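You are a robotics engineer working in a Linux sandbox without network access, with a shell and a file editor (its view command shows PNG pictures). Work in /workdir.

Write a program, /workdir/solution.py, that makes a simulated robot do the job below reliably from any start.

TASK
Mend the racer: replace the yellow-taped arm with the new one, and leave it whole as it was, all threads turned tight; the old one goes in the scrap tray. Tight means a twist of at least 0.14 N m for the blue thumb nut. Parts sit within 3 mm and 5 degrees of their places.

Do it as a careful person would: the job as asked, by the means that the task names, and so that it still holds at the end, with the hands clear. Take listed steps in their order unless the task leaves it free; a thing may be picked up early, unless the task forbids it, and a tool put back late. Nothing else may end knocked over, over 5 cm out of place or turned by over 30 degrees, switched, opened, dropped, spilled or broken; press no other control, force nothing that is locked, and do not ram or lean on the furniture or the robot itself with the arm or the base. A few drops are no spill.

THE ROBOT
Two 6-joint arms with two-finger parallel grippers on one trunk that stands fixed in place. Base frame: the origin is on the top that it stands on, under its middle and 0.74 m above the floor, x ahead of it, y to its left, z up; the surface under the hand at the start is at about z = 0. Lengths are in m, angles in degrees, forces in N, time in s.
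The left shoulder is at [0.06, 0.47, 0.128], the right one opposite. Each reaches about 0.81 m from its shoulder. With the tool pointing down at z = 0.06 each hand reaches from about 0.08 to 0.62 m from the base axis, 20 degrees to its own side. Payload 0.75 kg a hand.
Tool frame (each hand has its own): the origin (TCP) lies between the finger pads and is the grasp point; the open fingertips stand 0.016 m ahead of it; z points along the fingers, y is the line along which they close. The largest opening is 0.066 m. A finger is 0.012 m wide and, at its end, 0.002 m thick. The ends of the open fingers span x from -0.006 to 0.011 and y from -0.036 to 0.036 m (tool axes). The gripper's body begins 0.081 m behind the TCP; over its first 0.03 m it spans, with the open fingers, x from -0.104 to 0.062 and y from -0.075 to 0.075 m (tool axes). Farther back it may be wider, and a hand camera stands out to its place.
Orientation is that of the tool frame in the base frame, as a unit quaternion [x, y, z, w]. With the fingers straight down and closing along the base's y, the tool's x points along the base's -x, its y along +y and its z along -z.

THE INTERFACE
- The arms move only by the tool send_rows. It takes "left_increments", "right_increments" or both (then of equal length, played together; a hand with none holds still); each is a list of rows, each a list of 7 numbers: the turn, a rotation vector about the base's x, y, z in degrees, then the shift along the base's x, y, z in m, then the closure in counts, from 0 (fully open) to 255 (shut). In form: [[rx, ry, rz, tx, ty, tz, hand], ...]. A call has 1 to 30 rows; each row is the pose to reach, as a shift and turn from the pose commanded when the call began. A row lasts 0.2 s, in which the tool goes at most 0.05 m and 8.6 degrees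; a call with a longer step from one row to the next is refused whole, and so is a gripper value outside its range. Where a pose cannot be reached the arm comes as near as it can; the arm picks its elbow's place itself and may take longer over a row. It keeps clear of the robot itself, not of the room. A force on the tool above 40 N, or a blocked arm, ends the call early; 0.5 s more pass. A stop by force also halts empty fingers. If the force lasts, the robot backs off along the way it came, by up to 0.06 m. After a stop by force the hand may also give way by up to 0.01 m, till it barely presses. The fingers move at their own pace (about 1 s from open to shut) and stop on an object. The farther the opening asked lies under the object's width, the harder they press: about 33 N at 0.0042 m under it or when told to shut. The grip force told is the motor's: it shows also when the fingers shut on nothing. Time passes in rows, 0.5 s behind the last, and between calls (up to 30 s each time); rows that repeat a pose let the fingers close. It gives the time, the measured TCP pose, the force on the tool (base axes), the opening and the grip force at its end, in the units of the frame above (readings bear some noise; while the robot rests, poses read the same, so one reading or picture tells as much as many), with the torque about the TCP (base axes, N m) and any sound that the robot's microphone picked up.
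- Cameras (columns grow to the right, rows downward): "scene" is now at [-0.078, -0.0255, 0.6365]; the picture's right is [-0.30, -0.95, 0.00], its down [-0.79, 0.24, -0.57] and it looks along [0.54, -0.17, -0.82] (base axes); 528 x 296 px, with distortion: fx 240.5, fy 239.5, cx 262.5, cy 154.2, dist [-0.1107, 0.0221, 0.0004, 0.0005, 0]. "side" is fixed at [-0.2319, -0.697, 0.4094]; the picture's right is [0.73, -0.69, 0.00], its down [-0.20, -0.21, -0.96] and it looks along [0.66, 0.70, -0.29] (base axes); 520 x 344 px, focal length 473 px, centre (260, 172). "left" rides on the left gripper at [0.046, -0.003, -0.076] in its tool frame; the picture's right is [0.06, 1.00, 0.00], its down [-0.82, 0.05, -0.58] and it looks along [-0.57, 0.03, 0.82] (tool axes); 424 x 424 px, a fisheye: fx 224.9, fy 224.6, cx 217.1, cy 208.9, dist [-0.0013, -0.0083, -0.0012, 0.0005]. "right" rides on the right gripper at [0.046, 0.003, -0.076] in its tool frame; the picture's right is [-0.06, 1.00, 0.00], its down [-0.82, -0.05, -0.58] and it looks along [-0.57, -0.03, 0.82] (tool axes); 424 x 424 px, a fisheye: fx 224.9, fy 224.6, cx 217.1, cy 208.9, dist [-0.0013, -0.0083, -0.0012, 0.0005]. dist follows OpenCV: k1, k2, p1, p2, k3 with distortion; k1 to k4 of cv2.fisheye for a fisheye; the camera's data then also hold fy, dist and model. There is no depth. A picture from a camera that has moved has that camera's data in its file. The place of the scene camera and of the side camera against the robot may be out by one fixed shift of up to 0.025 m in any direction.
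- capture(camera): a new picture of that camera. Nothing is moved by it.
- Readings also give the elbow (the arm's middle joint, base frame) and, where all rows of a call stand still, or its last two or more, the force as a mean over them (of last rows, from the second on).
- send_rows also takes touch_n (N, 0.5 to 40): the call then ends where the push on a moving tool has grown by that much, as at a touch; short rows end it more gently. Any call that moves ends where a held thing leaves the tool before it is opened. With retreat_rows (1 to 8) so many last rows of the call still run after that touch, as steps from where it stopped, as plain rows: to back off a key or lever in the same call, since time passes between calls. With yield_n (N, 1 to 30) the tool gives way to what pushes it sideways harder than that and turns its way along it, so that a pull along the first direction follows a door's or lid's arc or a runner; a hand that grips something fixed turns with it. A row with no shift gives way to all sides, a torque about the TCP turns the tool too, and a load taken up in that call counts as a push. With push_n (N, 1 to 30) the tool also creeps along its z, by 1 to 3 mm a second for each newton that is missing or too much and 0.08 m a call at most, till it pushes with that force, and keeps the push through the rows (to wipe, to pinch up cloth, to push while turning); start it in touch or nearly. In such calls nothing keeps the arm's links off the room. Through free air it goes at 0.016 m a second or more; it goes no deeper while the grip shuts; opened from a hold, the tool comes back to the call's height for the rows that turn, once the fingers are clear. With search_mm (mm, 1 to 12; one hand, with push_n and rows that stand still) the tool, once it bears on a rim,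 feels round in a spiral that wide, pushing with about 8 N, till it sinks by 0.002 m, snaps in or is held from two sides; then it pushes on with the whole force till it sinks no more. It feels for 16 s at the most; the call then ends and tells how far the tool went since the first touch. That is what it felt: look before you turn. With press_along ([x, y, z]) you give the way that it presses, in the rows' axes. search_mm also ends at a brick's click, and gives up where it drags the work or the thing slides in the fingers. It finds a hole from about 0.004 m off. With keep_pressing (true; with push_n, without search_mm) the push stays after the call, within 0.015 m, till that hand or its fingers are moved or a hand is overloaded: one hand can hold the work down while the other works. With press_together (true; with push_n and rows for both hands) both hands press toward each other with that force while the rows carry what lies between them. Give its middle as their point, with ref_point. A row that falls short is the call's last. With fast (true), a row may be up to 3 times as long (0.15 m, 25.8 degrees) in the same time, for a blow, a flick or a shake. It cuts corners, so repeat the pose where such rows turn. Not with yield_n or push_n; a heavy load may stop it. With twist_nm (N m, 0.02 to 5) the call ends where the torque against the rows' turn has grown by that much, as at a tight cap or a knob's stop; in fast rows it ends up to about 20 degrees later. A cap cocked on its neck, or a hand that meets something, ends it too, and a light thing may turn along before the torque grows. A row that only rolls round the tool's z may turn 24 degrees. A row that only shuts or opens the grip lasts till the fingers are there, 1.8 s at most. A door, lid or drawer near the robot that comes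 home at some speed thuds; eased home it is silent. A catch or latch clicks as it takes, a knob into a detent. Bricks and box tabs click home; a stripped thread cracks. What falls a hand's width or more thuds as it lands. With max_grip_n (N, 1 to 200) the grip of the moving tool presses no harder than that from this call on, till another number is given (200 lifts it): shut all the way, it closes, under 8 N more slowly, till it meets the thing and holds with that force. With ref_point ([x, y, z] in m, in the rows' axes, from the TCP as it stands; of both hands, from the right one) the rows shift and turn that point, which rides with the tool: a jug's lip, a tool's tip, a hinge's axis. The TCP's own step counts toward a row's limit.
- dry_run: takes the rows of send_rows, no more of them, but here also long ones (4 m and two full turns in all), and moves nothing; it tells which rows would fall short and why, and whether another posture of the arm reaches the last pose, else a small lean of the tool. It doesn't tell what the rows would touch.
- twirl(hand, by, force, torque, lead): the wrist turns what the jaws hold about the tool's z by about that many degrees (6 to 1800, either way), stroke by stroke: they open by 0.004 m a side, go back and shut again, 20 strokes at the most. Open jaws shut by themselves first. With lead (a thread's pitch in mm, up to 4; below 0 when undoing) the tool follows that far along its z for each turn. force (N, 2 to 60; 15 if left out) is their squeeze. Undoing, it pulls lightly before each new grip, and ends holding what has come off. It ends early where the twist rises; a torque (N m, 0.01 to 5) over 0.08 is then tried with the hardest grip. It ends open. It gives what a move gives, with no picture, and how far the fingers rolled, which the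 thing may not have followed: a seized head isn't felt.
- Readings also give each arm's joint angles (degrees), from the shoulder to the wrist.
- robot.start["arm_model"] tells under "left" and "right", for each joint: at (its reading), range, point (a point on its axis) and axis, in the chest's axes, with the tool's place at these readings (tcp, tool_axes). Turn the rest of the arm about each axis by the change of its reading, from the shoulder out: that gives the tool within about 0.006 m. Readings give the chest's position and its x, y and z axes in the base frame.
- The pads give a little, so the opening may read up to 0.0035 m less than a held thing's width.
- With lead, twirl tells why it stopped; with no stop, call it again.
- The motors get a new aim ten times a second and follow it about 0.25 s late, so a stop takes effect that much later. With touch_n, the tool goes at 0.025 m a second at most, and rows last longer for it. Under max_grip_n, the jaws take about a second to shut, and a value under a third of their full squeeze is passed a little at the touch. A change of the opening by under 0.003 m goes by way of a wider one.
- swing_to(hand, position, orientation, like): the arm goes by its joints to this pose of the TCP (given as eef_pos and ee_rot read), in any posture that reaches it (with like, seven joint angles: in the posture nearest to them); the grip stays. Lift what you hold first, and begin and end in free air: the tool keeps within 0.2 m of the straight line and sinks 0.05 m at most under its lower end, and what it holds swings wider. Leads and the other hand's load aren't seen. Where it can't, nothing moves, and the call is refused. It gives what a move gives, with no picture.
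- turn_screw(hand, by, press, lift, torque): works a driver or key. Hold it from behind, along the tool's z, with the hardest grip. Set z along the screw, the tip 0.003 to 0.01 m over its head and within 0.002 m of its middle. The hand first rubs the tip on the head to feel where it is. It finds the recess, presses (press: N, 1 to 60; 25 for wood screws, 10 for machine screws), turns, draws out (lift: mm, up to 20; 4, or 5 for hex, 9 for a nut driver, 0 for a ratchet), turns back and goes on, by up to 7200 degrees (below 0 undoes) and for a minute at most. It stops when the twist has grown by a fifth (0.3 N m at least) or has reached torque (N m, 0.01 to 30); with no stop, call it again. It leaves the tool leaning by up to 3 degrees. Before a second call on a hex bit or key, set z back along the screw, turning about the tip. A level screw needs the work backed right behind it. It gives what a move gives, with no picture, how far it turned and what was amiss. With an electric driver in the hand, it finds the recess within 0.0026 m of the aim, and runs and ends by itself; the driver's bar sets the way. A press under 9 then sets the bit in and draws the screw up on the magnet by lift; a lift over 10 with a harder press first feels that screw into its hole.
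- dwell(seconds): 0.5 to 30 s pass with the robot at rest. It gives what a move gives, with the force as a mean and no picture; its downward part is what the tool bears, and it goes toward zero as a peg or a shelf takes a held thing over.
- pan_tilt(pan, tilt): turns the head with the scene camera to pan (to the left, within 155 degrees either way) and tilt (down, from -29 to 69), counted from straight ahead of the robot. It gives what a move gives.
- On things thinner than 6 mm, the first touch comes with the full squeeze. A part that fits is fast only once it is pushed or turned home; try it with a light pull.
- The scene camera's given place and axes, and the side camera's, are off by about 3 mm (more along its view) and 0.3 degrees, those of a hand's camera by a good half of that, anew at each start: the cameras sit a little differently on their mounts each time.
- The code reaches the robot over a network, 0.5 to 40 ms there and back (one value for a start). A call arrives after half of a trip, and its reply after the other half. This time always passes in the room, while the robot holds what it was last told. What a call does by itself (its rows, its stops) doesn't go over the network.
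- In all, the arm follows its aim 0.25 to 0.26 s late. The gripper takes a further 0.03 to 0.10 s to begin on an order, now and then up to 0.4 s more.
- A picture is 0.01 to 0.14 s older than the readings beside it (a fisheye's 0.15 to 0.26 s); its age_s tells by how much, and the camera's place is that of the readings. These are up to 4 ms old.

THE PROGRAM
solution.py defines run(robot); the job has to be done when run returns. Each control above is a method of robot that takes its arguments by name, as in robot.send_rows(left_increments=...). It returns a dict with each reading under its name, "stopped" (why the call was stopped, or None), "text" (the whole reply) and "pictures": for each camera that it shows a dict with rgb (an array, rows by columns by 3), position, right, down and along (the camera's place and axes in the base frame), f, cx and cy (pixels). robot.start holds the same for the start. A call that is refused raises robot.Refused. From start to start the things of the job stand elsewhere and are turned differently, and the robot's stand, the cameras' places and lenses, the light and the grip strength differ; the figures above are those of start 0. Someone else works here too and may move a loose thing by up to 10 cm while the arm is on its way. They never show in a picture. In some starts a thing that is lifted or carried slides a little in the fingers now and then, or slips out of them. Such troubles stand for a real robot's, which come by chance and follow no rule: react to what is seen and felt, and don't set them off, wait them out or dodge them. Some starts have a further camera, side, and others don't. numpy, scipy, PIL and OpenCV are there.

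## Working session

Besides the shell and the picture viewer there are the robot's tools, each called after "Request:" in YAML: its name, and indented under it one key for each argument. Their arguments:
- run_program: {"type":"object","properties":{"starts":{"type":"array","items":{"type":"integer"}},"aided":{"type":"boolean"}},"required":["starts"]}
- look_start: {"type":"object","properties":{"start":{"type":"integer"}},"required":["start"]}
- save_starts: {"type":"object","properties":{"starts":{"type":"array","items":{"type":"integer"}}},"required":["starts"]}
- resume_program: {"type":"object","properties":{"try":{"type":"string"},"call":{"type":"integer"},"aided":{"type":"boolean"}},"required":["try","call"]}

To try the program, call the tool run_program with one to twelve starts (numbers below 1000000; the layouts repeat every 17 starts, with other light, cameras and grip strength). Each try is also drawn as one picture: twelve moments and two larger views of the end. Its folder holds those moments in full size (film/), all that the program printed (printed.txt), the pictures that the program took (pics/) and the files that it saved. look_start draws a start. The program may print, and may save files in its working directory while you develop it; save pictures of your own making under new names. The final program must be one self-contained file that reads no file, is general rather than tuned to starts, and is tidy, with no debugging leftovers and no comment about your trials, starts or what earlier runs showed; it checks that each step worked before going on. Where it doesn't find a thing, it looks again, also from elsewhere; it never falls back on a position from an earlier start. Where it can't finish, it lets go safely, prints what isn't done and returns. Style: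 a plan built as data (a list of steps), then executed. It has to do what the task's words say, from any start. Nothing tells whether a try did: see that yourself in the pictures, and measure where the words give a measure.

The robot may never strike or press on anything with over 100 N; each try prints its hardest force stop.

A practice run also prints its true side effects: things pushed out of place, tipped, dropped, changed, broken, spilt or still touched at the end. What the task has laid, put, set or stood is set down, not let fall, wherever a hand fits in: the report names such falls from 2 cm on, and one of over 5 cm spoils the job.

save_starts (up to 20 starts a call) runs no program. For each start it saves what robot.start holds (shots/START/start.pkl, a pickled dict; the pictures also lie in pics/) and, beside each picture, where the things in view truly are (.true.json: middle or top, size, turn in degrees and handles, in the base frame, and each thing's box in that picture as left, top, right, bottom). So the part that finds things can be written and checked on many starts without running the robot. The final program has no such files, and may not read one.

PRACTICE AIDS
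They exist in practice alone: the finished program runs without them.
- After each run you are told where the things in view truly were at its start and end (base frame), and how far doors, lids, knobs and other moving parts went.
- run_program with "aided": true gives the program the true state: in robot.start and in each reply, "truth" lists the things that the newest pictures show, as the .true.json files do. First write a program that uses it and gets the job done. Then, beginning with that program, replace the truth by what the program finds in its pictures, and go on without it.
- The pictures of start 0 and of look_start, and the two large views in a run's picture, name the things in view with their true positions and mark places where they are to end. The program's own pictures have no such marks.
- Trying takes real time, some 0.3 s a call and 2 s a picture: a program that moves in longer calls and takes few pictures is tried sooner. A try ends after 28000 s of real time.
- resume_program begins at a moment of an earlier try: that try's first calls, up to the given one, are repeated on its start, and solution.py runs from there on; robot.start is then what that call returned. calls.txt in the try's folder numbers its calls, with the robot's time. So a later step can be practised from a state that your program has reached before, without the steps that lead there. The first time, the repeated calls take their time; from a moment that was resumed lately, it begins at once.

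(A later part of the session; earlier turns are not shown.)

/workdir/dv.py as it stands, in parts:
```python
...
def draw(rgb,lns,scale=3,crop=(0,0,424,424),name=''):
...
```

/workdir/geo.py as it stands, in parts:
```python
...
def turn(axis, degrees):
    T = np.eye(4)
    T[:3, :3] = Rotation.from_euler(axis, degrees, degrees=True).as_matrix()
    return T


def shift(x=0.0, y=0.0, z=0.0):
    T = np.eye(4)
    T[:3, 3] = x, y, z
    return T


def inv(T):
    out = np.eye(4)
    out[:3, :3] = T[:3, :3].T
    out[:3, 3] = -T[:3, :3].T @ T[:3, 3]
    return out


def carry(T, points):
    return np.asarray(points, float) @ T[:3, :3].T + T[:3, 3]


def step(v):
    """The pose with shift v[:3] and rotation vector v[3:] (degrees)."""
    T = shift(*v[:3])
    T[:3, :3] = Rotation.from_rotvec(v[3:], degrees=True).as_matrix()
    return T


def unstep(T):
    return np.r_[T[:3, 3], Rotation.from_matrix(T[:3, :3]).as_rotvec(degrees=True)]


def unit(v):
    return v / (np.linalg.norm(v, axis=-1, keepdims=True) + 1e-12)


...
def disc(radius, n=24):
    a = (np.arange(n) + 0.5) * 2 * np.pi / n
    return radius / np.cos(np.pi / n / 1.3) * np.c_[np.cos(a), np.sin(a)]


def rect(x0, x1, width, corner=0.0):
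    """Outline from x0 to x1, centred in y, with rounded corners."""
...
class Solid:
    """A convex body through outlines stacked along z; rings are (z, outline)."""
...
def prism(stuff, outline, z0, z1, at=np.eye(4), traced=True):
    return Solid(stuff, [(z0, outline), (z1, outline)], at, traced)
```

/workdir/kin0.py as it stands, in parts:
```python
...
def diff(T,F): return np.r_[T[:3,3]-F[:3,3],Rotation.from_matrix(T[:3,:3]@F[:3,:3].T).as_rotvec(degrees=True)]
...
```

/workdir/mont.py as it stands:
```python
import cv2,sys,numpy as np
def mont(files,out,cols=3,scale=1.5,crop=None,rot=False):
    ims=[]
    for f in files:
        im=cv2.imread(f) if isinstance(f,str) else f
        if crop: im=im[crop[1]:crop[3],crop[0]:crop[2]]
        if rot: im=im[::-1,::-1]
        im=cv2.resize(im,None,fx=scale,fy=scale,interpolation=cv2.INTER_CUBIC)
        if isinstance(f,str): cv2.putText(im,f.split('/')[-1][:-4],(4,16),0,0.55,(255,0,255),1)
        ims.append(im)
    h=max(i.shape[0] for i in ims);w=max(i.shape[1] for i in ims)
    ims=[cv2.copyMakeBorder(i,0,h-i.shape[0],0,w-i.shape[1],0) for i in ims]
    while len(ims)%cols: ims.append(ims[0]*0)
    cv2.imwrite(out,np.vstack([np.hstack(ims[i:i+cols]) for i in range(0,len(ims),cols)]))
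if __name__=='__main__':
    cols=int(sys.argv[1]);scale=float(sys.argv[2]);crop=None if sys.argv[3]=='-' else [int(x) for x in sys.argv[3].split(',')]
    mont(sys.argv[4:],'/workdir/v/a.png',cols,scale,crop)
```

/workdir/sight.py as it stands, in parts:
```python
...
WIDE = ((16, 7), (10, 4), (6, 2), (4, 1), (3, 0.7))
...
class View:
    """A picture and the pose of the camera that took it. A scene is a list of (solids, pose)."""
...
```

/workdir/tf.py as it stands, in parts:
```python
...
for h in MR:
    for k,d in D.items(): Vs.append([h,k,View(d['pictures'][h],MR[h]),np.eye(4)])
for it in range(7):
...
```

View /workdir/v/a.png

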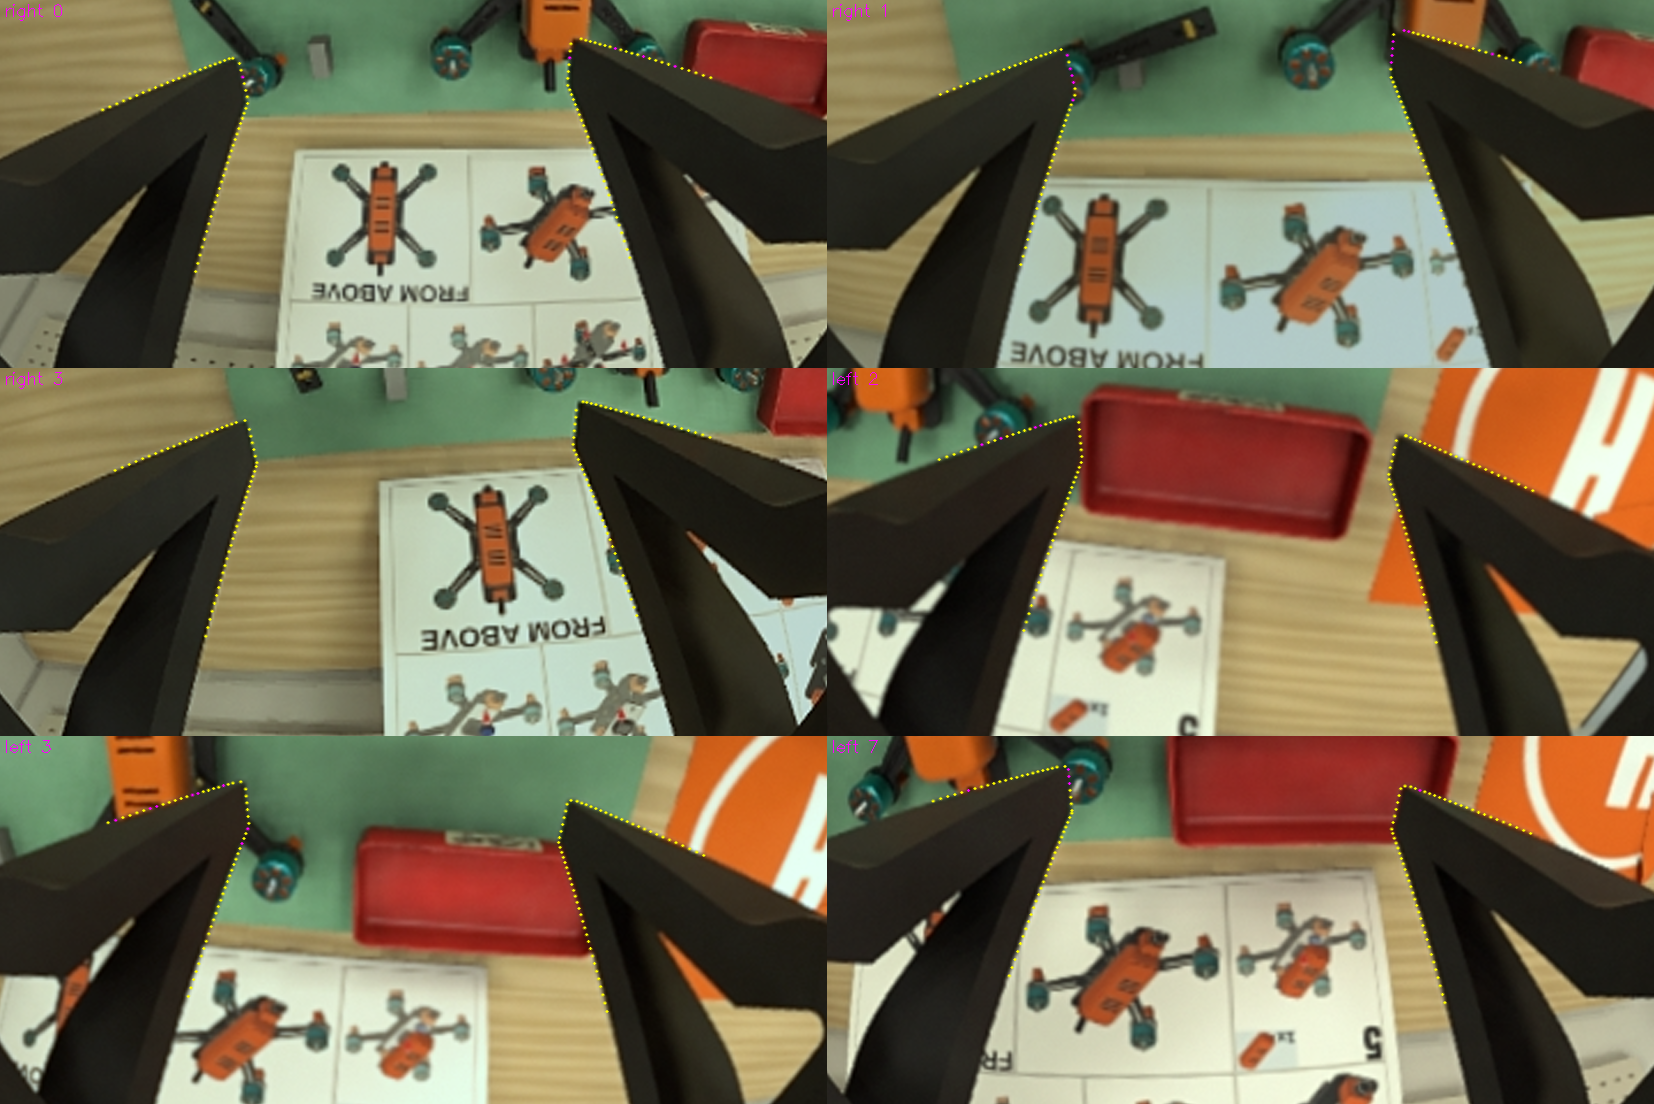

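```bash
cd /workdir; cat > parts.py <<'E'
from geo import *

BOARD = 9.0
STUD = 44.0
MOTOR = 103.0
SLOTS = (45, 135, -135, -45)


def arm_solids(taped=False, at=np.eye(4)):
    motor = at @ shift(MOTOR)
    beam = np.array([(16, -8.3), (48, -8.2), (92, -6.35), (92, 6.35), (48, 8.2), (16, 8.3)])
    solids = [prism("dark", beam, 28.5, 34, at), prism("dark", disc(14.9), 28.5, 34, motor),
              prism("dark", disc(12), 34, 38.7, motor), prism("teal", disc(13.7), 38.7, 54, motor),
              prism("mixed", disc(2.5, 8), 54, 65, motor, False),
              Solid("orange", [(9, rect(99, 107.4, 20.4)), (28.5, rect(97.3, 108, 12))], at),
              prism("yellow", rect(28, 31.9, 9.7), 34, 34.1, at)]
    solids += [prism("copper", rect(5.5, 11.4, 4.5), 54, 54.1, motor @ turn("z", 60 * k)) for k in range(6)]
    if taped:
        solids += [prism("yellow", rect(51.4, 63.5, 16.3), 28.1, 35.6, at),
                   prism("mixed", rect(64.5, 82, 17), 34, 36, at, False)]
    return solids


def canopy_solids():
    rings = [(37, rect(-61.8, 61.8, 44.4, 9.3))]
    for a in np.radians([0, 30, 60, 90]):
        d = 6.15 * (1 - np.cos(a))
        rings.append((64.05 - 6.15 * (1 - np.sin(a)), rect(d - 61, 61 - d, 42 - 2 * d, 9.3 - d)))
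    return [Solid("orange", rings)] + [prism("dark", rect(x - 1.55, x + 1.55, 24.1), 64.05, 64.15)
                                       for x in (-28, -20, -12, 12, 20, 28)]


def plate_solids():
    return ([prism("silver", rect(-57.9, 57.9, 43.8, 6), 34.5, 36.6), prism("dark", rect(-14.85, 14.85, 29.8), 36.6, 48.6)]
            + [prism("rib", rect(x - 0.85, x + 0.85, 23.8), 48.6, 48.9) for x in range(-10, 11, 4)])


def nut_solids():
    return [prism("blue", disc(11.1), 41.9, 50), prism("blue", disc(6, 12), 36.6, 41.9)]


def body_solids():
    return [prism("dark", rect(-84, 84, 44.2, 8.2), 25.1, 28.5), prism("dark", rect(-33, 33, 66.1, 5), 25.1, 28.5),
            prism("dark", rect(-50, 50, 36), 9, 25.1, traced=False),
            prism("orange", rect(-82.6, -65.6, 23.2), 28.5, 48.2),
            prism("dark", disc(6.4, 12), -91.9, -82.6, shift(z=40.8) @ turn("y", 90)),
            prism("orange", rect(66.5, 81.5, 19.2), 28.5, 38.2),
            prism("dark", disc(4.4, 12), 0, 25, shift(78.7, 0, 35.6) @ turn("y", 58)),
            *[prism("mixed", disc(2.5, 8), 28.5, 57.2, shift(x), False) for x in (-STUD, STUD)]]


def finger_solids(gap, stuff="dark"):
    """Both fingers in the tool frame. As "mixed" they are a little larger, to mask what they hide."""
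    more = 0.8 * (stuff == "mixed")
    solids = []
    for side in (1, -1):
        def section(x0, x1, thickness):
            y0, y1 = sorted([side * (gap / 2 - more), side * (gap / 2 + thickness + more)])
            return np.array([(x1 + more, y1), (x0 - more, y1), (x0 - more, y0), (x1 + more, y0)])
        solids += [Solid(stuff, [(-28, section(-9.65, 18.25, 16.2)), (16.9, section(-2, 8.05, 1.8))]),
                   Solid("mixed", [(-70, section(-30, 26, 70)), (-38, section(-14, 22, 70))], traced=False),
                   Solid("mixed", [(-40, section(-14, 22, 32)), (-26, section(-11, 20, 21))], traced=False)]
    return solids
E
cat > hand.py <<'E'
from sight import *
from parts import *

DOWN = np.diag([-1.0, 1.0, -1.0, 1.0])
FULL_GAP = 66.0
TIP = 16.9
SLACK = np.array([0.27, 0.62, 0.44, 0.12, 0.12, 0.3])
CAMERA = {"right": step([46, 3, -76, -26.9, -28.5, 90.3]), "left": step([46, -2.4, -76, -28.04, -26.45, 83.6])}


def pose_of(position, axes):
    T = shift(*(1000 * np.asarray(position, float)))
    T[:3, :3] = Rotation.from_matrix(np.transpose(axes)).as_matrix()
    return T


def camera_pose(pic):
    return pose_of(pic["position"], [pic["right"], pic["down"], pic["along"]])


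def error(goal, pose):
    """Shift and turn, along the base's axes, that lead from pose to goal."""
    return np.r_[goal[:3, 3] - pose[:3, 3], Rotation.from_matrix(goal[:3, :3] @ pose[:3, :3].T).as_rotvec(degrees=True)]


class Hand:
    """One arm with its gripper and camera. Poses are true ones: the readings with the joints' offsets added."""

    def __init__(self, robot, side):
        self.robot, self.side = robot, side
        model, self.used = robot.start["arm_model"][side], [0, 1, 3, 4, 5, 6]
        chest = np.array(robot.start["chest position"])
        self.at, self.limits = np.array(model["at"])[self.used], np.array(model["range"])[self.used]
        self.points = 1000 * (np.array(model["point"])[self.used] + chest)
        self.axes = unit(np.array(model["axis"])[self.used])
        self.home = pose_of(np.add(model["tcp"], chest), model["tool_axes"])
        self.offsets, self.lead, self.mount = np.zeros(6), np.zeros(6), CAMERA[side]
        self.closure = 0.0
        self.note(robot.start)

    def forward(self, q):
        """The tool's pose at these joint angles, and its change per degree of each joint."""
        T, axes, points = np.eye(4), [], []
        turns = Rotation.from_rotvec(self.axes * (q - self.at)[:, None], degrees=True).as_matrix()
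        for R, point, axis in zip(turns, self.points, self.axes):
            axes.append(T[:3, :3] @ axis)
            points.append(carry(T, point))
            joint = shift(*(point - R @ point))
            joint[:3, :3] = R
            T = T @ joint
        T = T @ self.home
        return T, np.vstack([np.radians(np.cross(axes, T[:3, 3] - np.array(points))).T, np.transpose(axes)])

    def inverse(self, goal, q):
        q = np.array(q, float)
        for _ in range(40):
            pose, jacobian = self.forward(q)
            change = np.linalg.solve(jacobian.T @ jacobian + 1e-3 * np.eye(6), jacobian.T @ error(goal, pose))
            q += change * min(1, 20 / (abs(change).max() + 1e-9))
            if abs(change).max() < 1e-3:
                break
        return q

    def posture(self, goal):
        """The joint readings that bring the tool to the goal, elbow up; None if it is out of reach."""
        way = goal[:2, 3] - self.points[0, :2]
        q = np.array([np.degrees(np.arctan2(way[1], way[0])) * np.sign(self.axes[0, 2]), 15, 90, 0, 75, 0])
        q[5] = unstep(inv(self.forward(q)[0]) @ goal)[5] * np.sign(self.axes[5] @ self.home[:3, 2])
        q = self.inverse(goal, q)
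        reached = abs(error(goal, self.forward(q)[0])).max() < 0.1
        q = (q - self.offsets + 180) % 360 - 180
        margin = np.array([5, 5, 18, 5, 5, 8])
        return q if reached and np.all((q > self.limits[:, 0] + margin) & (q < self.limits[:, 1] - margin)) else None

    def note(self, reply):
        self.reply = reply
        read = pose_of(reply[self.side + "_eef_pos"], Rotation.from_quat(reply[self.side + "_ee_rot"]).as_matrix().T)
        self.q = self.inverse(read, np.array(reply[self.side + "_joint angles"])[self.used])
        self.gap = 1000 * reply[self.side + "_finger_gap"]

    @property
    def pose(self):
        return self.forward(self.q + self.offsets)[0]

    def send(self, path, leads, **options):
        """Plays a path of joint angles, each asked for with a lead that takes up the joints' friction."""
        start, aim = self.q, self.forward(self.q + self.lead)[0]
        rows = [error(self.forward(q + lead)[0], aim) for q, lead in zip(path, leads)]
        rows = [[*map(float, r[3:]), *map(float, r[:3] / 1000), self.closure] for r in rows]
        self.note(self.robot.send_rows(**{self.side + "_increments": rows}, **options))
        self.lead = path[-1] + leads[-1] - self.q
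        if self.reply["stopped"]:
            self.lead = np.zeros(6)
        return not self.reply["stopped"]

    def move(self, goal, pace=25.0, firm=False, **options):
        """Goes straight to the goal, pace mm a row. With firm, the joints keep pushing at the end."""
        end = self.posture(goal)
        if end is None:
            raise Trouble("a pose is out of reach")
        while True:
            here, q0 = self.pose, self.q
            span = end - q0
            n = int(max(1, np.ceil(np.linalg.norm(goal[:3, 3] - here[:3, 3]) / pace), np.ceil(abs(span[3:]).sum() / 6.5),
                        np.ceil(abs(span[:3]).sum() / 9)))
            path = [q0]
            for f in np.arange(1, min(n, 24) + 1) / n:
                pose = self.forward(q0 + f * span + self.offsets)[0]
                pose[:3, 3] = here[:3, 3] + f * (goal[:3, 3] - here[:3, 3])
                path.append(self.inverse(pose, q0 + f * span + self.offsets) - self.offsets)
            leads = list(SLACK * np.clip(np.diff(path, axis=0) / 0.08, -1, 1))
            if n <= 24:
                leads += [leads[-1]] * 2 + ([] if firm else [np.zeros(6)])
            path = path[1:] + [path[-1]] * (len(leads) + 1 - len(path))
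            if not self.send(path, leads, **options):
                return False
            if not firm:
                self.lead = np.clip(self.lead, -SLACK, SLACK)
            if n <= 24:
                return True

    def settle(self, goal, within=1.0, pace=25.0, tries=5):
        """Goes to the goal and corrects till the readings are within so many mm of it."""
        for _ in range(tries):
            self.move(goal, pace)
            miss = error(goal, self.pose)
            if np.linalg.norm(miss * [1, 1, 1, 0.7, 0.7, 0.7]) < within:
                break

    def set_gap(self, gap, **options):
        self.closure = float(np.clip(255 * (1 - gap / FULL_GAP), 0, 255))
        before = self.q
        self.note(self.robot.send_rows(**{self.side + "_increments": [[0.0] * 6 + [self.closure]] * 3}, **options))
        self.lead = self.lead + before - self.q

    def fingers(self):
        return finger_solids(self.gap, "mixed"), self.pose

    def look(self):
        return View(self.robot.capture(camera=self.side)["pictures"][self.side], self.pose @ self.mount)


class Trouble(Exception):
    """A step did not work."""
E
cat > devh.py <<'E'
"""development harness: logs calls, pictures and fits"""
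import pickle,time,cv2,numpy as np,os,traceback
import sight
np.set_printoptions(precision=2,suppress=True,linewidth=180)
LOG=[]; FITS=[]
class Proxy:
    def __init__(s,robot): s._r=robot; s.start=robot.start; s.Refused=robot.Refused; s.n=0; s.truth=None; s.shots=0
    def __getattr__(s,name):
        f=getattr(s._r,name)
        def g(**k):
            o=f(**k); s.n+=1
            e=dict(kind=name,k=k,n=s.n,o={a:b for a,b in o.items() if a!='pictures'})
            if name=='capture':
                e.update(kind='shot',cam=k['camera'],tag=f'c{s.n}',pic=dict(o['pictures'][k['camera']]),truth=o.get('truth'),o=s.__dict__.get('last',s.start)); s.truth=o.get('truth')
                e['o']={a:b for a,b in e['o'].items() if a!='pictures'}; s.shots+=1
            elif 'time_s' in o: s.last=o
            LOG.append(e); return o
        return g
def extra(o):
    return [l for l in o['text'].split('\n') if (l.split(':')[0] not in o or 'sound' in l or 'heard' in l) and 'joints allow' not in l]
def patch(View):
    f0=View.fit; i0=View.__init__
    def init(self,*a,**k):
        i0(self,*a,**k); self.idx=sum(e['kind']=='shot' for e in LOG)-1
    def fit(self,solids,*a,**k):
        self.last=None; r=f0(self,solids,*a,**k)
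        if self.last is not None and (k.get('stages') is None or k['stages'][-1][1]<1.1): FITS.append(dict(idx=self.idx,uv=self.last['uv'].astype(np.float32),sc=self.last['sc'].astype(np.float32),share=r.share,count=r.count,pose=r.pose,eye=self.eye,n=len(solids)))
        return r
    View.fit=fit; View.__init__=init
def save():
    pickle.dump(LOG,open('log.pkl','wb')); pickle.dump(FITS,open('fits.pkl','wb'))
E
cat >> dv.py <<'E'
def showfits(n,idx,cols=3,scale=1.8,crop=(50,0,384,290),out='a'):
    d=run(n) if isinstance(n,int) else sorted(glob.glob(f'/workdir/runs/*{n}'))[-1]
    S=[e for e in pickle.load(open(d+'/log.pkl','rb')) if e['kind']=='shot']; F=pickle.load(open(d+'/fits.pkl','rb')); ims=[]
    for i in idx:
        if isinstance(i,str): i=[k for k,s in enumerate(S) if int(s['tag'][1:])>=int(i)][0]
        i%=len(S); f=[x for x in F if x['idx']==i]
        ims.append(draw(S[i]['pic']['rgb'],f[-3:],scale,crop if S[i]['cam']!='scene' else (0,0,528,296),f"{i} {S[i]['tag']} "+' '.join(f"{x['share']:.2f}/{x['count']:.0f}" for x in f[-3:])))
    mont(ims,f'/workdir/v/{out}.png',cols,1)
E
cat > solution.py <<'E'
import sys; sys.path.insert(0,'/workdir')
from hand import *
import devh
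from scipy.optimize import least_squares
devh.patch(View)
def drone(state):
    S=body_solids()
    for a in (45,135,-45): S+=arm_solids(False,turn('z',a))
    if 'o' in state: S+=arm_solids(True,turn('z',-135))
    if 'c' in state: S+=canopy_solids()
    if 'p' in state: S+=plate_solids()
    return S
def say(h,t):
    o=h.reply; print(h.robot.n,t,h.pose[:3,3],'F',o['right_force'],o['right_moment'],'gap',h.gap,o['right_grip_force'],devh.extra(o))
def run(robot):
    robot=devh.Proxy(robot); h=Hand(robot,'right')
    try:
        h.mount=shift(-.36,.33,.77)@h.mount; h.offsets=np.array([1.21,0.31,-0.14,-3.49,0.45,0.8])
        D=shift(328.4,-127.1,0); S=drone('op')
        rng=np.random.default_rng(0); E=[]
        for i in range(24):
            g=D@shift(*(np.array([-44,0,90])+rng.normal(size=3)*[[15,15,8],[3,3,3],[1,1,1]][i%3]))@DOWN if i%3==0 else shift(*rng.normal(size=3)*[0,3,1][i%3])@h.pose
            h.move(g); E.append(error(g,h.pose))
        E=np.array(E); 
        for k in range(3): print(E[k::3].mean(0),E[k::3].std(0))
        for z in (100,75):
            h.settle(D@shift(-44,0,z)@DOWN); v=h.look(); f=v.fit(S,D,[h.fingers(),(nut_solids(),D@shift(-44)),(nut_solids(),D@shift(44))],[3,3,3,2,2,2],stages=WIDE); print(f.share,f.count,error(f.pose,D)); D=f.pose
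        h.set_gap(34)
        g=D@shift(-44.5,0,40.5+TIP)@DOWN
        h.settle(g,0.8,8); say(h,'at nut'); print(error(g,h.pose)); v=h.look(); f=v.fit(S,D,[h.fingers(),(nut_solids(),D@shift(-44)),(nut_solids(),D@shift(44))],[3,3,3,2,2,2]); print(f.share,f.count,error(f.pose,D))
        for k in range(3):
            h.note(robot.twirl(hand='right',by=-360,force=20,lead=-1.0)); say(h,'twirl'); print(h.reply['right_joint angles']); h.look()
            print([(t['name'],t['centre'],t['yaw']) for t in robot.truth if 'nut' in t['name'] or 'body' in t['name']])
    finally: devh.save()
E
```

```text
(no output)
```

Request:
resume_program:
  try: "runs/005_start0"
  call: 91
  aided: true

```text
start 0: the program ran to its end; ended at 245 s after 45 calls; force stops 0; side effects: none; picture: runs/008_start0/film.png
truly, at the start (base frame, m): arm middle [0.377, -0.172, 0.038], turned -45.0 degrees; arm middle [0.377, -0.077, 0.038], turned 45.0 degrees; arm middle [0.283, -0.078, 0.038], turned 135.0 degrees; arm middle [0.386, -0.367, 0.03], turned 39.0 degrees; silver clamp plate middle [0.33, -0.125, 0.041], turned -90.0 degrees; orange canopy middle [0.33, -0.125, 0.051], turned -90.0 degrees; yellow-taped arm middle [0.283, -0.172, 0.038], turned -135.0 degrees; scrap top [0.42, 0.08, 0.013], turned -90.0 degrees; scrap tray middle [0.42, 0.08, 0.023], turned -90.0 degrees; racer body middle [0.334, -0.125, 0.034], turned -90.0 degrees; green repair board middle [0.33, -0.125, 0.014], turned -90.0 degrees; racer leaflet middle [0.608, -0.134, 0.133], turned -91.0 degrees; landing pad middle [0.366, 0.37, 0.001], its own corners [[0.208, 0.537, 0.001], [0.205, 0.21, 0.001], [0.535, 0.212, 0.001], [0.425, 0.393, 0.001]], 88% lying open; grey wire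 reel middle [0.699, 0.265, 0.377], turned 90.0 degrees
truly, at the end (base frame, m): arm middle [0.377, -0.172, 0.038], turned -45.0 degrees; arm middle [0.377, -0.078, 0.038], turned 45.0 degrees; arm middle [0.282, -0.078, 0.038], turned 135.0 degrees; arm middle [0.386, -0.367, 0.03], turned 39.0 degrees; silver clamp plate middle [0.33, -0.126, 0.041], turned -90.0 degrees; blue thumb nut middle [0.286, -0.125, 0.046], turned -99.0 degrees; blue thumb nut middle [0.374, -0.125, 0.043], turned -90.0 degrees; orange canopy middle [0.263, -0.292, 0.023], turned -89.0 degrees; yellow-taped arm middle [0.283, -0.173, 0.038], turned -135.0 degrees; scrap top [0.42, 0.08, 0.013], turned -90.0 degrees; racer body middle [0.334, -0.125, 0.034], turned -90.0 degrees; green repair board middle [0.33, -0.125, 0.014], turned -90.0 degrees; scrap tray middle [0.42, 0.08, 0.023], turned -90.0 degrees; landing pad middle [0.366, 0.37, 0.001], its own corners [[0.208, 0.537, 0.001], [0.205, 0.21, 0.001], [0.535, 0.212, 0.001], [0.425, 0.393, 0.001]], 88% lying open; racer leaflet middle [0.608, -0.134, 0.133], turned -91.0 degrees
[ 0.98 -0.35 -1.73 -0.21  0.14 -0.19] [1.37 1.49 1.61 0.17 0.24 0.15]
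[ 0.9  -0.16 -1.9  -0.08  0.12  0.  ] [0.61 1.15 1.28 0.15 0.13 0.08]
[ 0.36 -0.   -0.7  -0.03  0.03 -0.07] [0.78 0.58 0.91 0.27 0.15 0.18]
0.8548228188257999 684.7130778794657 [-0.02 -0.33  0.18  0.11  0.19  0.11]
0.8465467775110723 780.5161288652087 [ 0.24  0.71  0.05  0.07 -0.07 -0.02]
38 at nut [ 283.95 -128.02   59.02] F [0.8, 1.3, -1.0] [0.0, -0.02, -0.01] gap 34.1 0.0 []
[ 0.29  1.04 -1.3   0.15  0.02  0.  ]
0.8871087753976891 684.847974607016 [-0.43 -0.49  0.36 -0.07  0.02  0.02]
40 twirl [ 283.31 -127.98   58.12] F [-0.6, -0.9, 0.4] [0.01, 0.02, 0.08] gap 33.2 0.1 []
[55.6, 16.2, 0.0, 101.6, 3.6, 61.2, -123.0]
[('blue thumb nut', [0.285, -0.126, 0.044], -92.0), ('blue thumb nut', [0.373, -0.126, 0.043], -90.0), ('racer body', [0.334, -0.126, 0.034], -90.0)]
42 twirl [ 280.69 -125.92   59.81] F [0.0, 1.1, 0.1] [-0.01, 0.03, 0.05] gap 34.0 0.1 []
[56.0, 16.4, 0.0, 101.0, 3.6, 62.2, -120.0]
[('blue thumb nut', [0.285, -0.125, 0.045], -95.0), ('blue thumb nut', [0.373, -0.125, 0.043], -90.0), ('racer body', [0.334, -0.125, 0.034], -90.0)]
44 twirl [ 282.95 -126.01   60.76] F [1.1, 1.6, -0.4] [-0.04, 0.02, 0.03] gap 32.800000000000004 0.2 []
[55.9, 16.7, 0.0, 100.3, 3.3, 62.8, -117.5]
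[('blue thumb nut', [0.286, -0.125, 0.046], -99.0), ('blue thumb nut', [0.374, -0.125, 0.043], -90.0), ('racer body', [0.334, -0.125, 0.034], -90.0)]
```

```bash
cd /workdir && ls && wc -l *.py && cat geo.py hand.py
```

```text
P1.json
V.pkl
__pycache__
ba.py
devh.py
dump.py
dv.py
geo.py
hand.py
kin0.py
lib0.py
model0.py
mont.py
parts.py
pics
runs
shots
sight.py
solution.py
start0
t1.py
t2.py
t3.py
t4.py
t5.py
tf.py
trk0.py
v
   28 ba.py
   31 devh.py
   10 dump.py
   39 dv.py
  127 geo.py
  144 hand.py
   23 kin0.py
   38 lib0.py
   49 model0.py
   17 mont.py
   63 parts.py
  134 sight.py
   34 solution.py
   12 t1.py
   23 t2.py
   10 t3.py
   22 t4.py
    4 t5.py
   29 tf.py
   82 trk0.py
  919 total
import cv2
import numpy as np
from scipy.spatial.transform import Rotation


def turn(axis, degrees):
    T = np.eye(4)
    T[:3, :3] = Rotation.from_euler(axis, degrees, degrees=True).as_matrix()
    return T


def shift(x=0.0, y=0.0, z=0.0):
    T = np.eye(4)
    T[:3, 3] = x, y, z
    return T


def inv(T):
    out = np.eye(4)
    out[:3, :3] = T[:3, :3].T
    out[:3, 3] = -T[:3, :3].T @ T[:3, 3]
    return out


def carry(T, points):
    return np.asarray(points, float) @ T[:3, :3].T + T[:3, 3]


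def step(v):
    """The pose with shift v[:3] and rotation vector v[3:] (degrees)."""
    T = shift(*v[:3])
    T[:3, :3] = Rotation.from_rotvec(v[3:], degrees=True).as_matrix()
    return T


def unstep(T):
    return np.r_[T[:3, 3], Rotation.from_matrix(T[:3, :3]).as_rotvec(degrees=True)]


def unit(v):
    return v / (np.linalg.norm(v, axis=-1, keepdims=True) + 1e-12)


class Lens:
    """Maps between pixels and directions in a camera's own frame."""

    def __init__(self, pic):
        self.f = np.array([pic["f"], pic.get("fy", pic["f"])], float)
        self.c = np.array([pic["cx"], pic["cy"]], float)
        self.size = np.array(pic["rgb"].shape[1::-1])
        self.fisheye = pic.get("model") == "fisheye"
        k = np.r_[pic.get("dist", []), np.zeros(5)]
        self.angle = a = np.linspace(0, 1.5 if self.fisheye else 1.1, 2000)
        if self.fisheye:
            self.radius = a * (1 + k[0] * a**2 + k[1] * a**4 + k[2] * a**6 + k[3] * a**8)
        else:
            r = np.tan(a)
            self.radius = np.maximum.accumulate(r * (1 + k[0] * r**2 + k[1] * r**4 + k[4] * r**6))

    def pixels(self, p):
        rho = np.hypot(p[..., 0], p[..., 1]) + 1e-12
        r = np.interp(np.arctan2(rho, p[..., 2]), self.angle, self.radius, right=9.0)
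        return p[..., :2] * (r / rho)[..., None] * self.f + self.c

    def rays(self, uv):
        d = (np.asarray(uv, float) - self.c) / self.f
        r = np.hypot(d[..., 0], d[..., 1]) + 1e-12
        a = np.interp(r, self.radius, self.angle)
        return np.concatenate([d * (np.sin(a) / r)[..., None], np.cos(a)[..., None]], -1)

    def sees(self, uv, margin=3):
        ok = np.all((uv > margin) & (uv < self.size - 1 - margin), -1)
        if self.fisheye:
            ok &= np.linalg.norm(uv - self.c, axis=-1) < 238 - margin
        return ok


def disc(radius, n=24):
    a = (np.arange(n) + 0.5) * 2 * np.pi / n
    return radius / np.cos(np.pi / n / 1.3) * np.c_[np.cos(a), np.sin(a)]


def rect(x0, x1, width, corner=0.0):
    """Outline from x0 to x1, centred in y, with rounded corners."""
    a = np.radians(np.linspace(0, 90, 5) if corner else [0.0])
    w = width / 2 - corner
    centres = [(x1 - corner, w), (x0 + corner, w), (x0 + corner, -w), (x1 - corner, -w)]
    return np.vstack([c + corner * np.c_[np.cos(a + k * np.pi / 2), np.sin(a + k * np.pi / 2)]
                      for k, c in enumerate(np.array(centres))])


class Solid:
    """A convex body through outlines stacked along z; rings are (z, outline)."""

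    def __init__(self, stuff, rings, at=np.eye(4), traced=True):
        self.stuff, self.traced = stuff, traced
        v = carry(at, np.array([np.c_[o, np.full(len(o), z)] for z, o in rings]))
        m, n = v.shape[:2]
        nxt = np.roll(v, -1, 1)
        side = unit(np.cross(nxt[1:] - v[:-1], v[1:] - nxt[:-1]))
        up = np.tile(at[:3, 2], (1, n, 1))
        bands = np.concatenate([-up, side, up])
        self.normals = np.vstack([side.reshape(-1, 3), -at[:3, 2], at[:3, 2]])
        self.offsets = (v.reshape(-1, 3) @ self.normals.T).max(0)
        self.corners = v.reshape(-1, 3)
        self.centre = (self.corners.max(0) + self.corners.min(0)) / 2
        self.radius = np.linalg.norm(self.corners - self.centre, axis=1).max()
        rims = np.stack([v, nxt, bands[:-1], bands[1:]], 2).reshape(-1, 4, 3)
        seams = np.stack([v[:-1], v[1:], side, np.roll(side, 1, 1)], 2).reshape(-1, 4, 3)
        self.edges = np.vstack([rims, seams])

    def hit(self, eye, rays):
        """Distance along each ray to the body, inf where it misses."""
        out = np.full(len(rays), np.inf)
        c = self.centre - eye
        near = np.flatnonzero(c @ c - np.maximum(rays @ c, 0) ** 2 < self.radius**2)
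        if len(near):
            slope = rays[near] @ self.normals.T
            t = (self.offsets - self.normals @ eye) / np.where(slope == 0, 1e-12, slope)
            enter = np.where(slope < 0, t, 0).max(1)
            leave = np.where(slope >= 0, t, np.inf).min(1)
            out[near] = np.where((enter < leave) & (enter > 0), enter, np.inf)
        return out


def prism(stuff, outline, z0, z1, at=np.eye(4), traced=True):
    return Solid(stuff, [(z0, outline), (z1, outline)], at, traced)
from sight import *
from parts import *

DOWN = np.diag([-1.0, 1.0, -1.0, 1.0])
FULL_GAP = 66.0
TIP = 16.9
SLACK = np.array([0.27, 0.62, 0.44, 0.12, 0.12, 0.3])
CAMERA = {"right": step([46, 3, -76, -26.9, -28.5, 90.3]), "left": step([46, -2.4, -76, -28.04, -26.45, 83.6])}


def pose_of(position, axes):
    T = shift(*(1000 * np.asarray(position, float)))
    T[:3, :3] = Rotation.from_matrix(np.transpose(axes)).as_matrix()
    return T


def camera_pose(pic):
    return pose_of(pic["position"], [pic["right"], pic["down"], pic["along"]])


def error(goal, pose):
    """Shift and turn, along the base's axes, that lead from pose to goal."""
    return np.r_[goal[:3, 3] - pose[:3, 3], Rotation.from_matrix(goal[:3, :3] @ pose[:3, :3].T).as_rotvec(degrees=True)]


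class Hand:
    """One arm with its gripper and camera. Poses are true ones: the readings with the joints' offsets added."""

    def __init__(self, robot, side):
        self.robot, self.side = robot, side
        model, self.used = robot.start["arm_model"][side], [0, 1, 3, 4, 5, 6]
        chest = np.array(robot.start["chest position"])
        self.at, self.limits = np.array(model["at"])[self.used], np.array(model["range"])[self.used]
        self.points = 1000 * (np.array(model["point"])[self.used] + chest)
        self.axes = unit(np.array(model["axis"])[self.used])
        self.home = pose_of(np.add(model["tcp"], chest), model["tool_axes"])
        self.offsets, self.lead, self.mount = np.zeros(6), np.zeros(6), CAMERA[side]
        self.closure = 0.0
        self.note(robot.start)

    def forward(self, q):
        """The tool's pose at these joint angles, and its change per degree of each joint."""
        T, axes, points = np.eye(4), [], []
        turns = Rotation.from_rotvec(self.axes * (q - self.at)[:, None], degrees=True).as_matrix()
        for R, point, axis in zip(turns, self.points, self.axes):
            axes.append(T[:3, :3] @ axis)
            points.append(carry(T, point))
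            joint = shift(*(point - R @ point))
            joint[:3, :3] = R
            T = T @ joint
        T = T @ self.home
        return T, np.vstack([np.radians(np.cross(axes, T[:3, 3] - np.array(points))).T, np.transpose(axes)])

    def inverse(self, goal, q):
        q = np.array(q, float)
        for _ in range(40):
            pose, jacobian = self.forward(q)
            change = np.linalg.solve(jacobian.T @ jacobian + 1e-3 * np.eye(6), jacobian.T @ error(goal, pose))
            q += change * min(1, 20 / (abs(change).max() + 1e-9))
            if abs(change).max() < 1e-3:
                break
        return q

    def posture(self, goal):
        """The joint readings that bring the tool to the goal, elbow up; None if it is out of reach."""
        way = goal[:2, 3] - self.points[0, :2]
        q = np.array([np.degrees(np.arctan2(way[1], way[0])) * np.sign(self.axes[0, 2]), 15, 90, 0, 75, 0])
        q[5] = unstep(inv(self.forward(q)[0]) @ goal)[5] * np.sign(self.axes[5] @ self.home[:3, 2])
        q = self.inverse(goal, q)
        reached = abs(error(goal, self.forward(q)[0])).max() < 0.1
        q = (q - self.offsets + 180) % 360 - 180
        margin = np.array([5, 5, 18, 5, 5, 8])
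        return q if reached and np.all((q > self.limits[:, 0] + margin) & (q < self.limits[:, 1] - margin)) else None

    def note(self, reply):
        self.reply = reply
        read = pose_of(reply[self.side + "_eef_pos"], Rotation.from_quat(reply[self.side + "_ee_rot"]).as_matrix().T)
        self.q = self.inverse(read, np.array(reply[self.side + "_joint angles"])[self.used])
        self.gap = 1000 * reply[self.side + "_finger_gap"]

    @property
    def pose(self):
        return self.forward(self.q + self.offsets)[0]

    def send(self, path, leads, **options):
        """Plays a path of joint angles, each asked for with a lead that takes up the joints' friction."""
        start, aim = self.q, self.forward(self.q + self.lead)[0]
        rows = [error(self.forward(q + lead)[0], aim) for q, lead in zip(path, leads)]
        rows = [[*map(float, r[3:]), *map(float, r[:3] / 1000), self.closure] for r in rows]
        self.note(self.robot.send_rows(**{self.side + "_increments": rows}, **options))
        self.lead = path[-1] + leads[-1] - self.q
        if self.reply["stopped"]:
            self.lead = np.zeros(6)
        return not self.reply["stopped"]

    def move(self, goal, pace=25.0, firm=False, **options):
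        """Goes straight to the goal, pace mm a row. With firm, the joints keep pushing at the end."""
        end = self.posture(goal)
        if end is None:
            raise Trouble("a pose is out of reach")
        while True:
            here, q0 = self.pose, self.q
            span = end - q0
            n = int(max(1, np.ceil(np.linalg.norm(goal[:3, 3] - here[:3, 3]) / pace), np.ceil(abs(span[3:]).sum() / 6.5),
                        np.ceil(abs(span[:3]).sum() / 9)))
            path = [q0]
            for f in np.arange(1, min(n, 24) + 1) / n:
                pose = self.forward(q0 + f * span + self.offsets)[0]
                pose[:3, 3] = here[:3, 3] + f * (goal[:3, 3] - here[:3, 3])
                path.append(self.inverse(pose, q0 + f * span + self.offsets) - self.offsets)
            leads = list(SLACK * np.clip(np.diff(path, axis=0) / 0.08, -1, 1))
            if n <= 24:
                leads += [leads[-1]] * 2 + ([] if firm else [np.zeros(6)])
            path = path[1:] + [path[-1]] * (len(leads) + 1 - len(path))
            if not self.send(path, leads, **options):
                return False
            if not firm:
                self.lead = np.clip(self.lead, -SLACK, SLACK)
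            if n <= 24:
                return True

    def settle(self, goal, within=1.0, pace=25.0, tries=5):
        """Goes to the goal and corrects till the readings are within so many mm of it."""
        for _ in range(tries):
            self.move(goal, pace)
            miss = error(goal, self.pose)
            if np.linalg.norm(miss * [1, 1, 1, 0.7, 0.7, 0.7]) < within:
                break

    def set_gap(self, gap, **options):
        self.closure = float(np.clip(255 * (1 - gap / FULL_GAP), 0, 255))
        before = self.q
        self.note(self.robot.send_rows(**{self.side + "_increments": [[0.0] * 6 + [self.closure]] * 3}, **options))
        self.lead = self.lead + before - self.q

    def fingers(self):
        return finger_solids(self.gap, "mixed"), self.pose

    def look(self):
        return View(self.robot.capture(camera=self.side)["pictures"][self.side], self.pose @ self.mount)


class Trouble(Exception):
    """A step did not work."""
```

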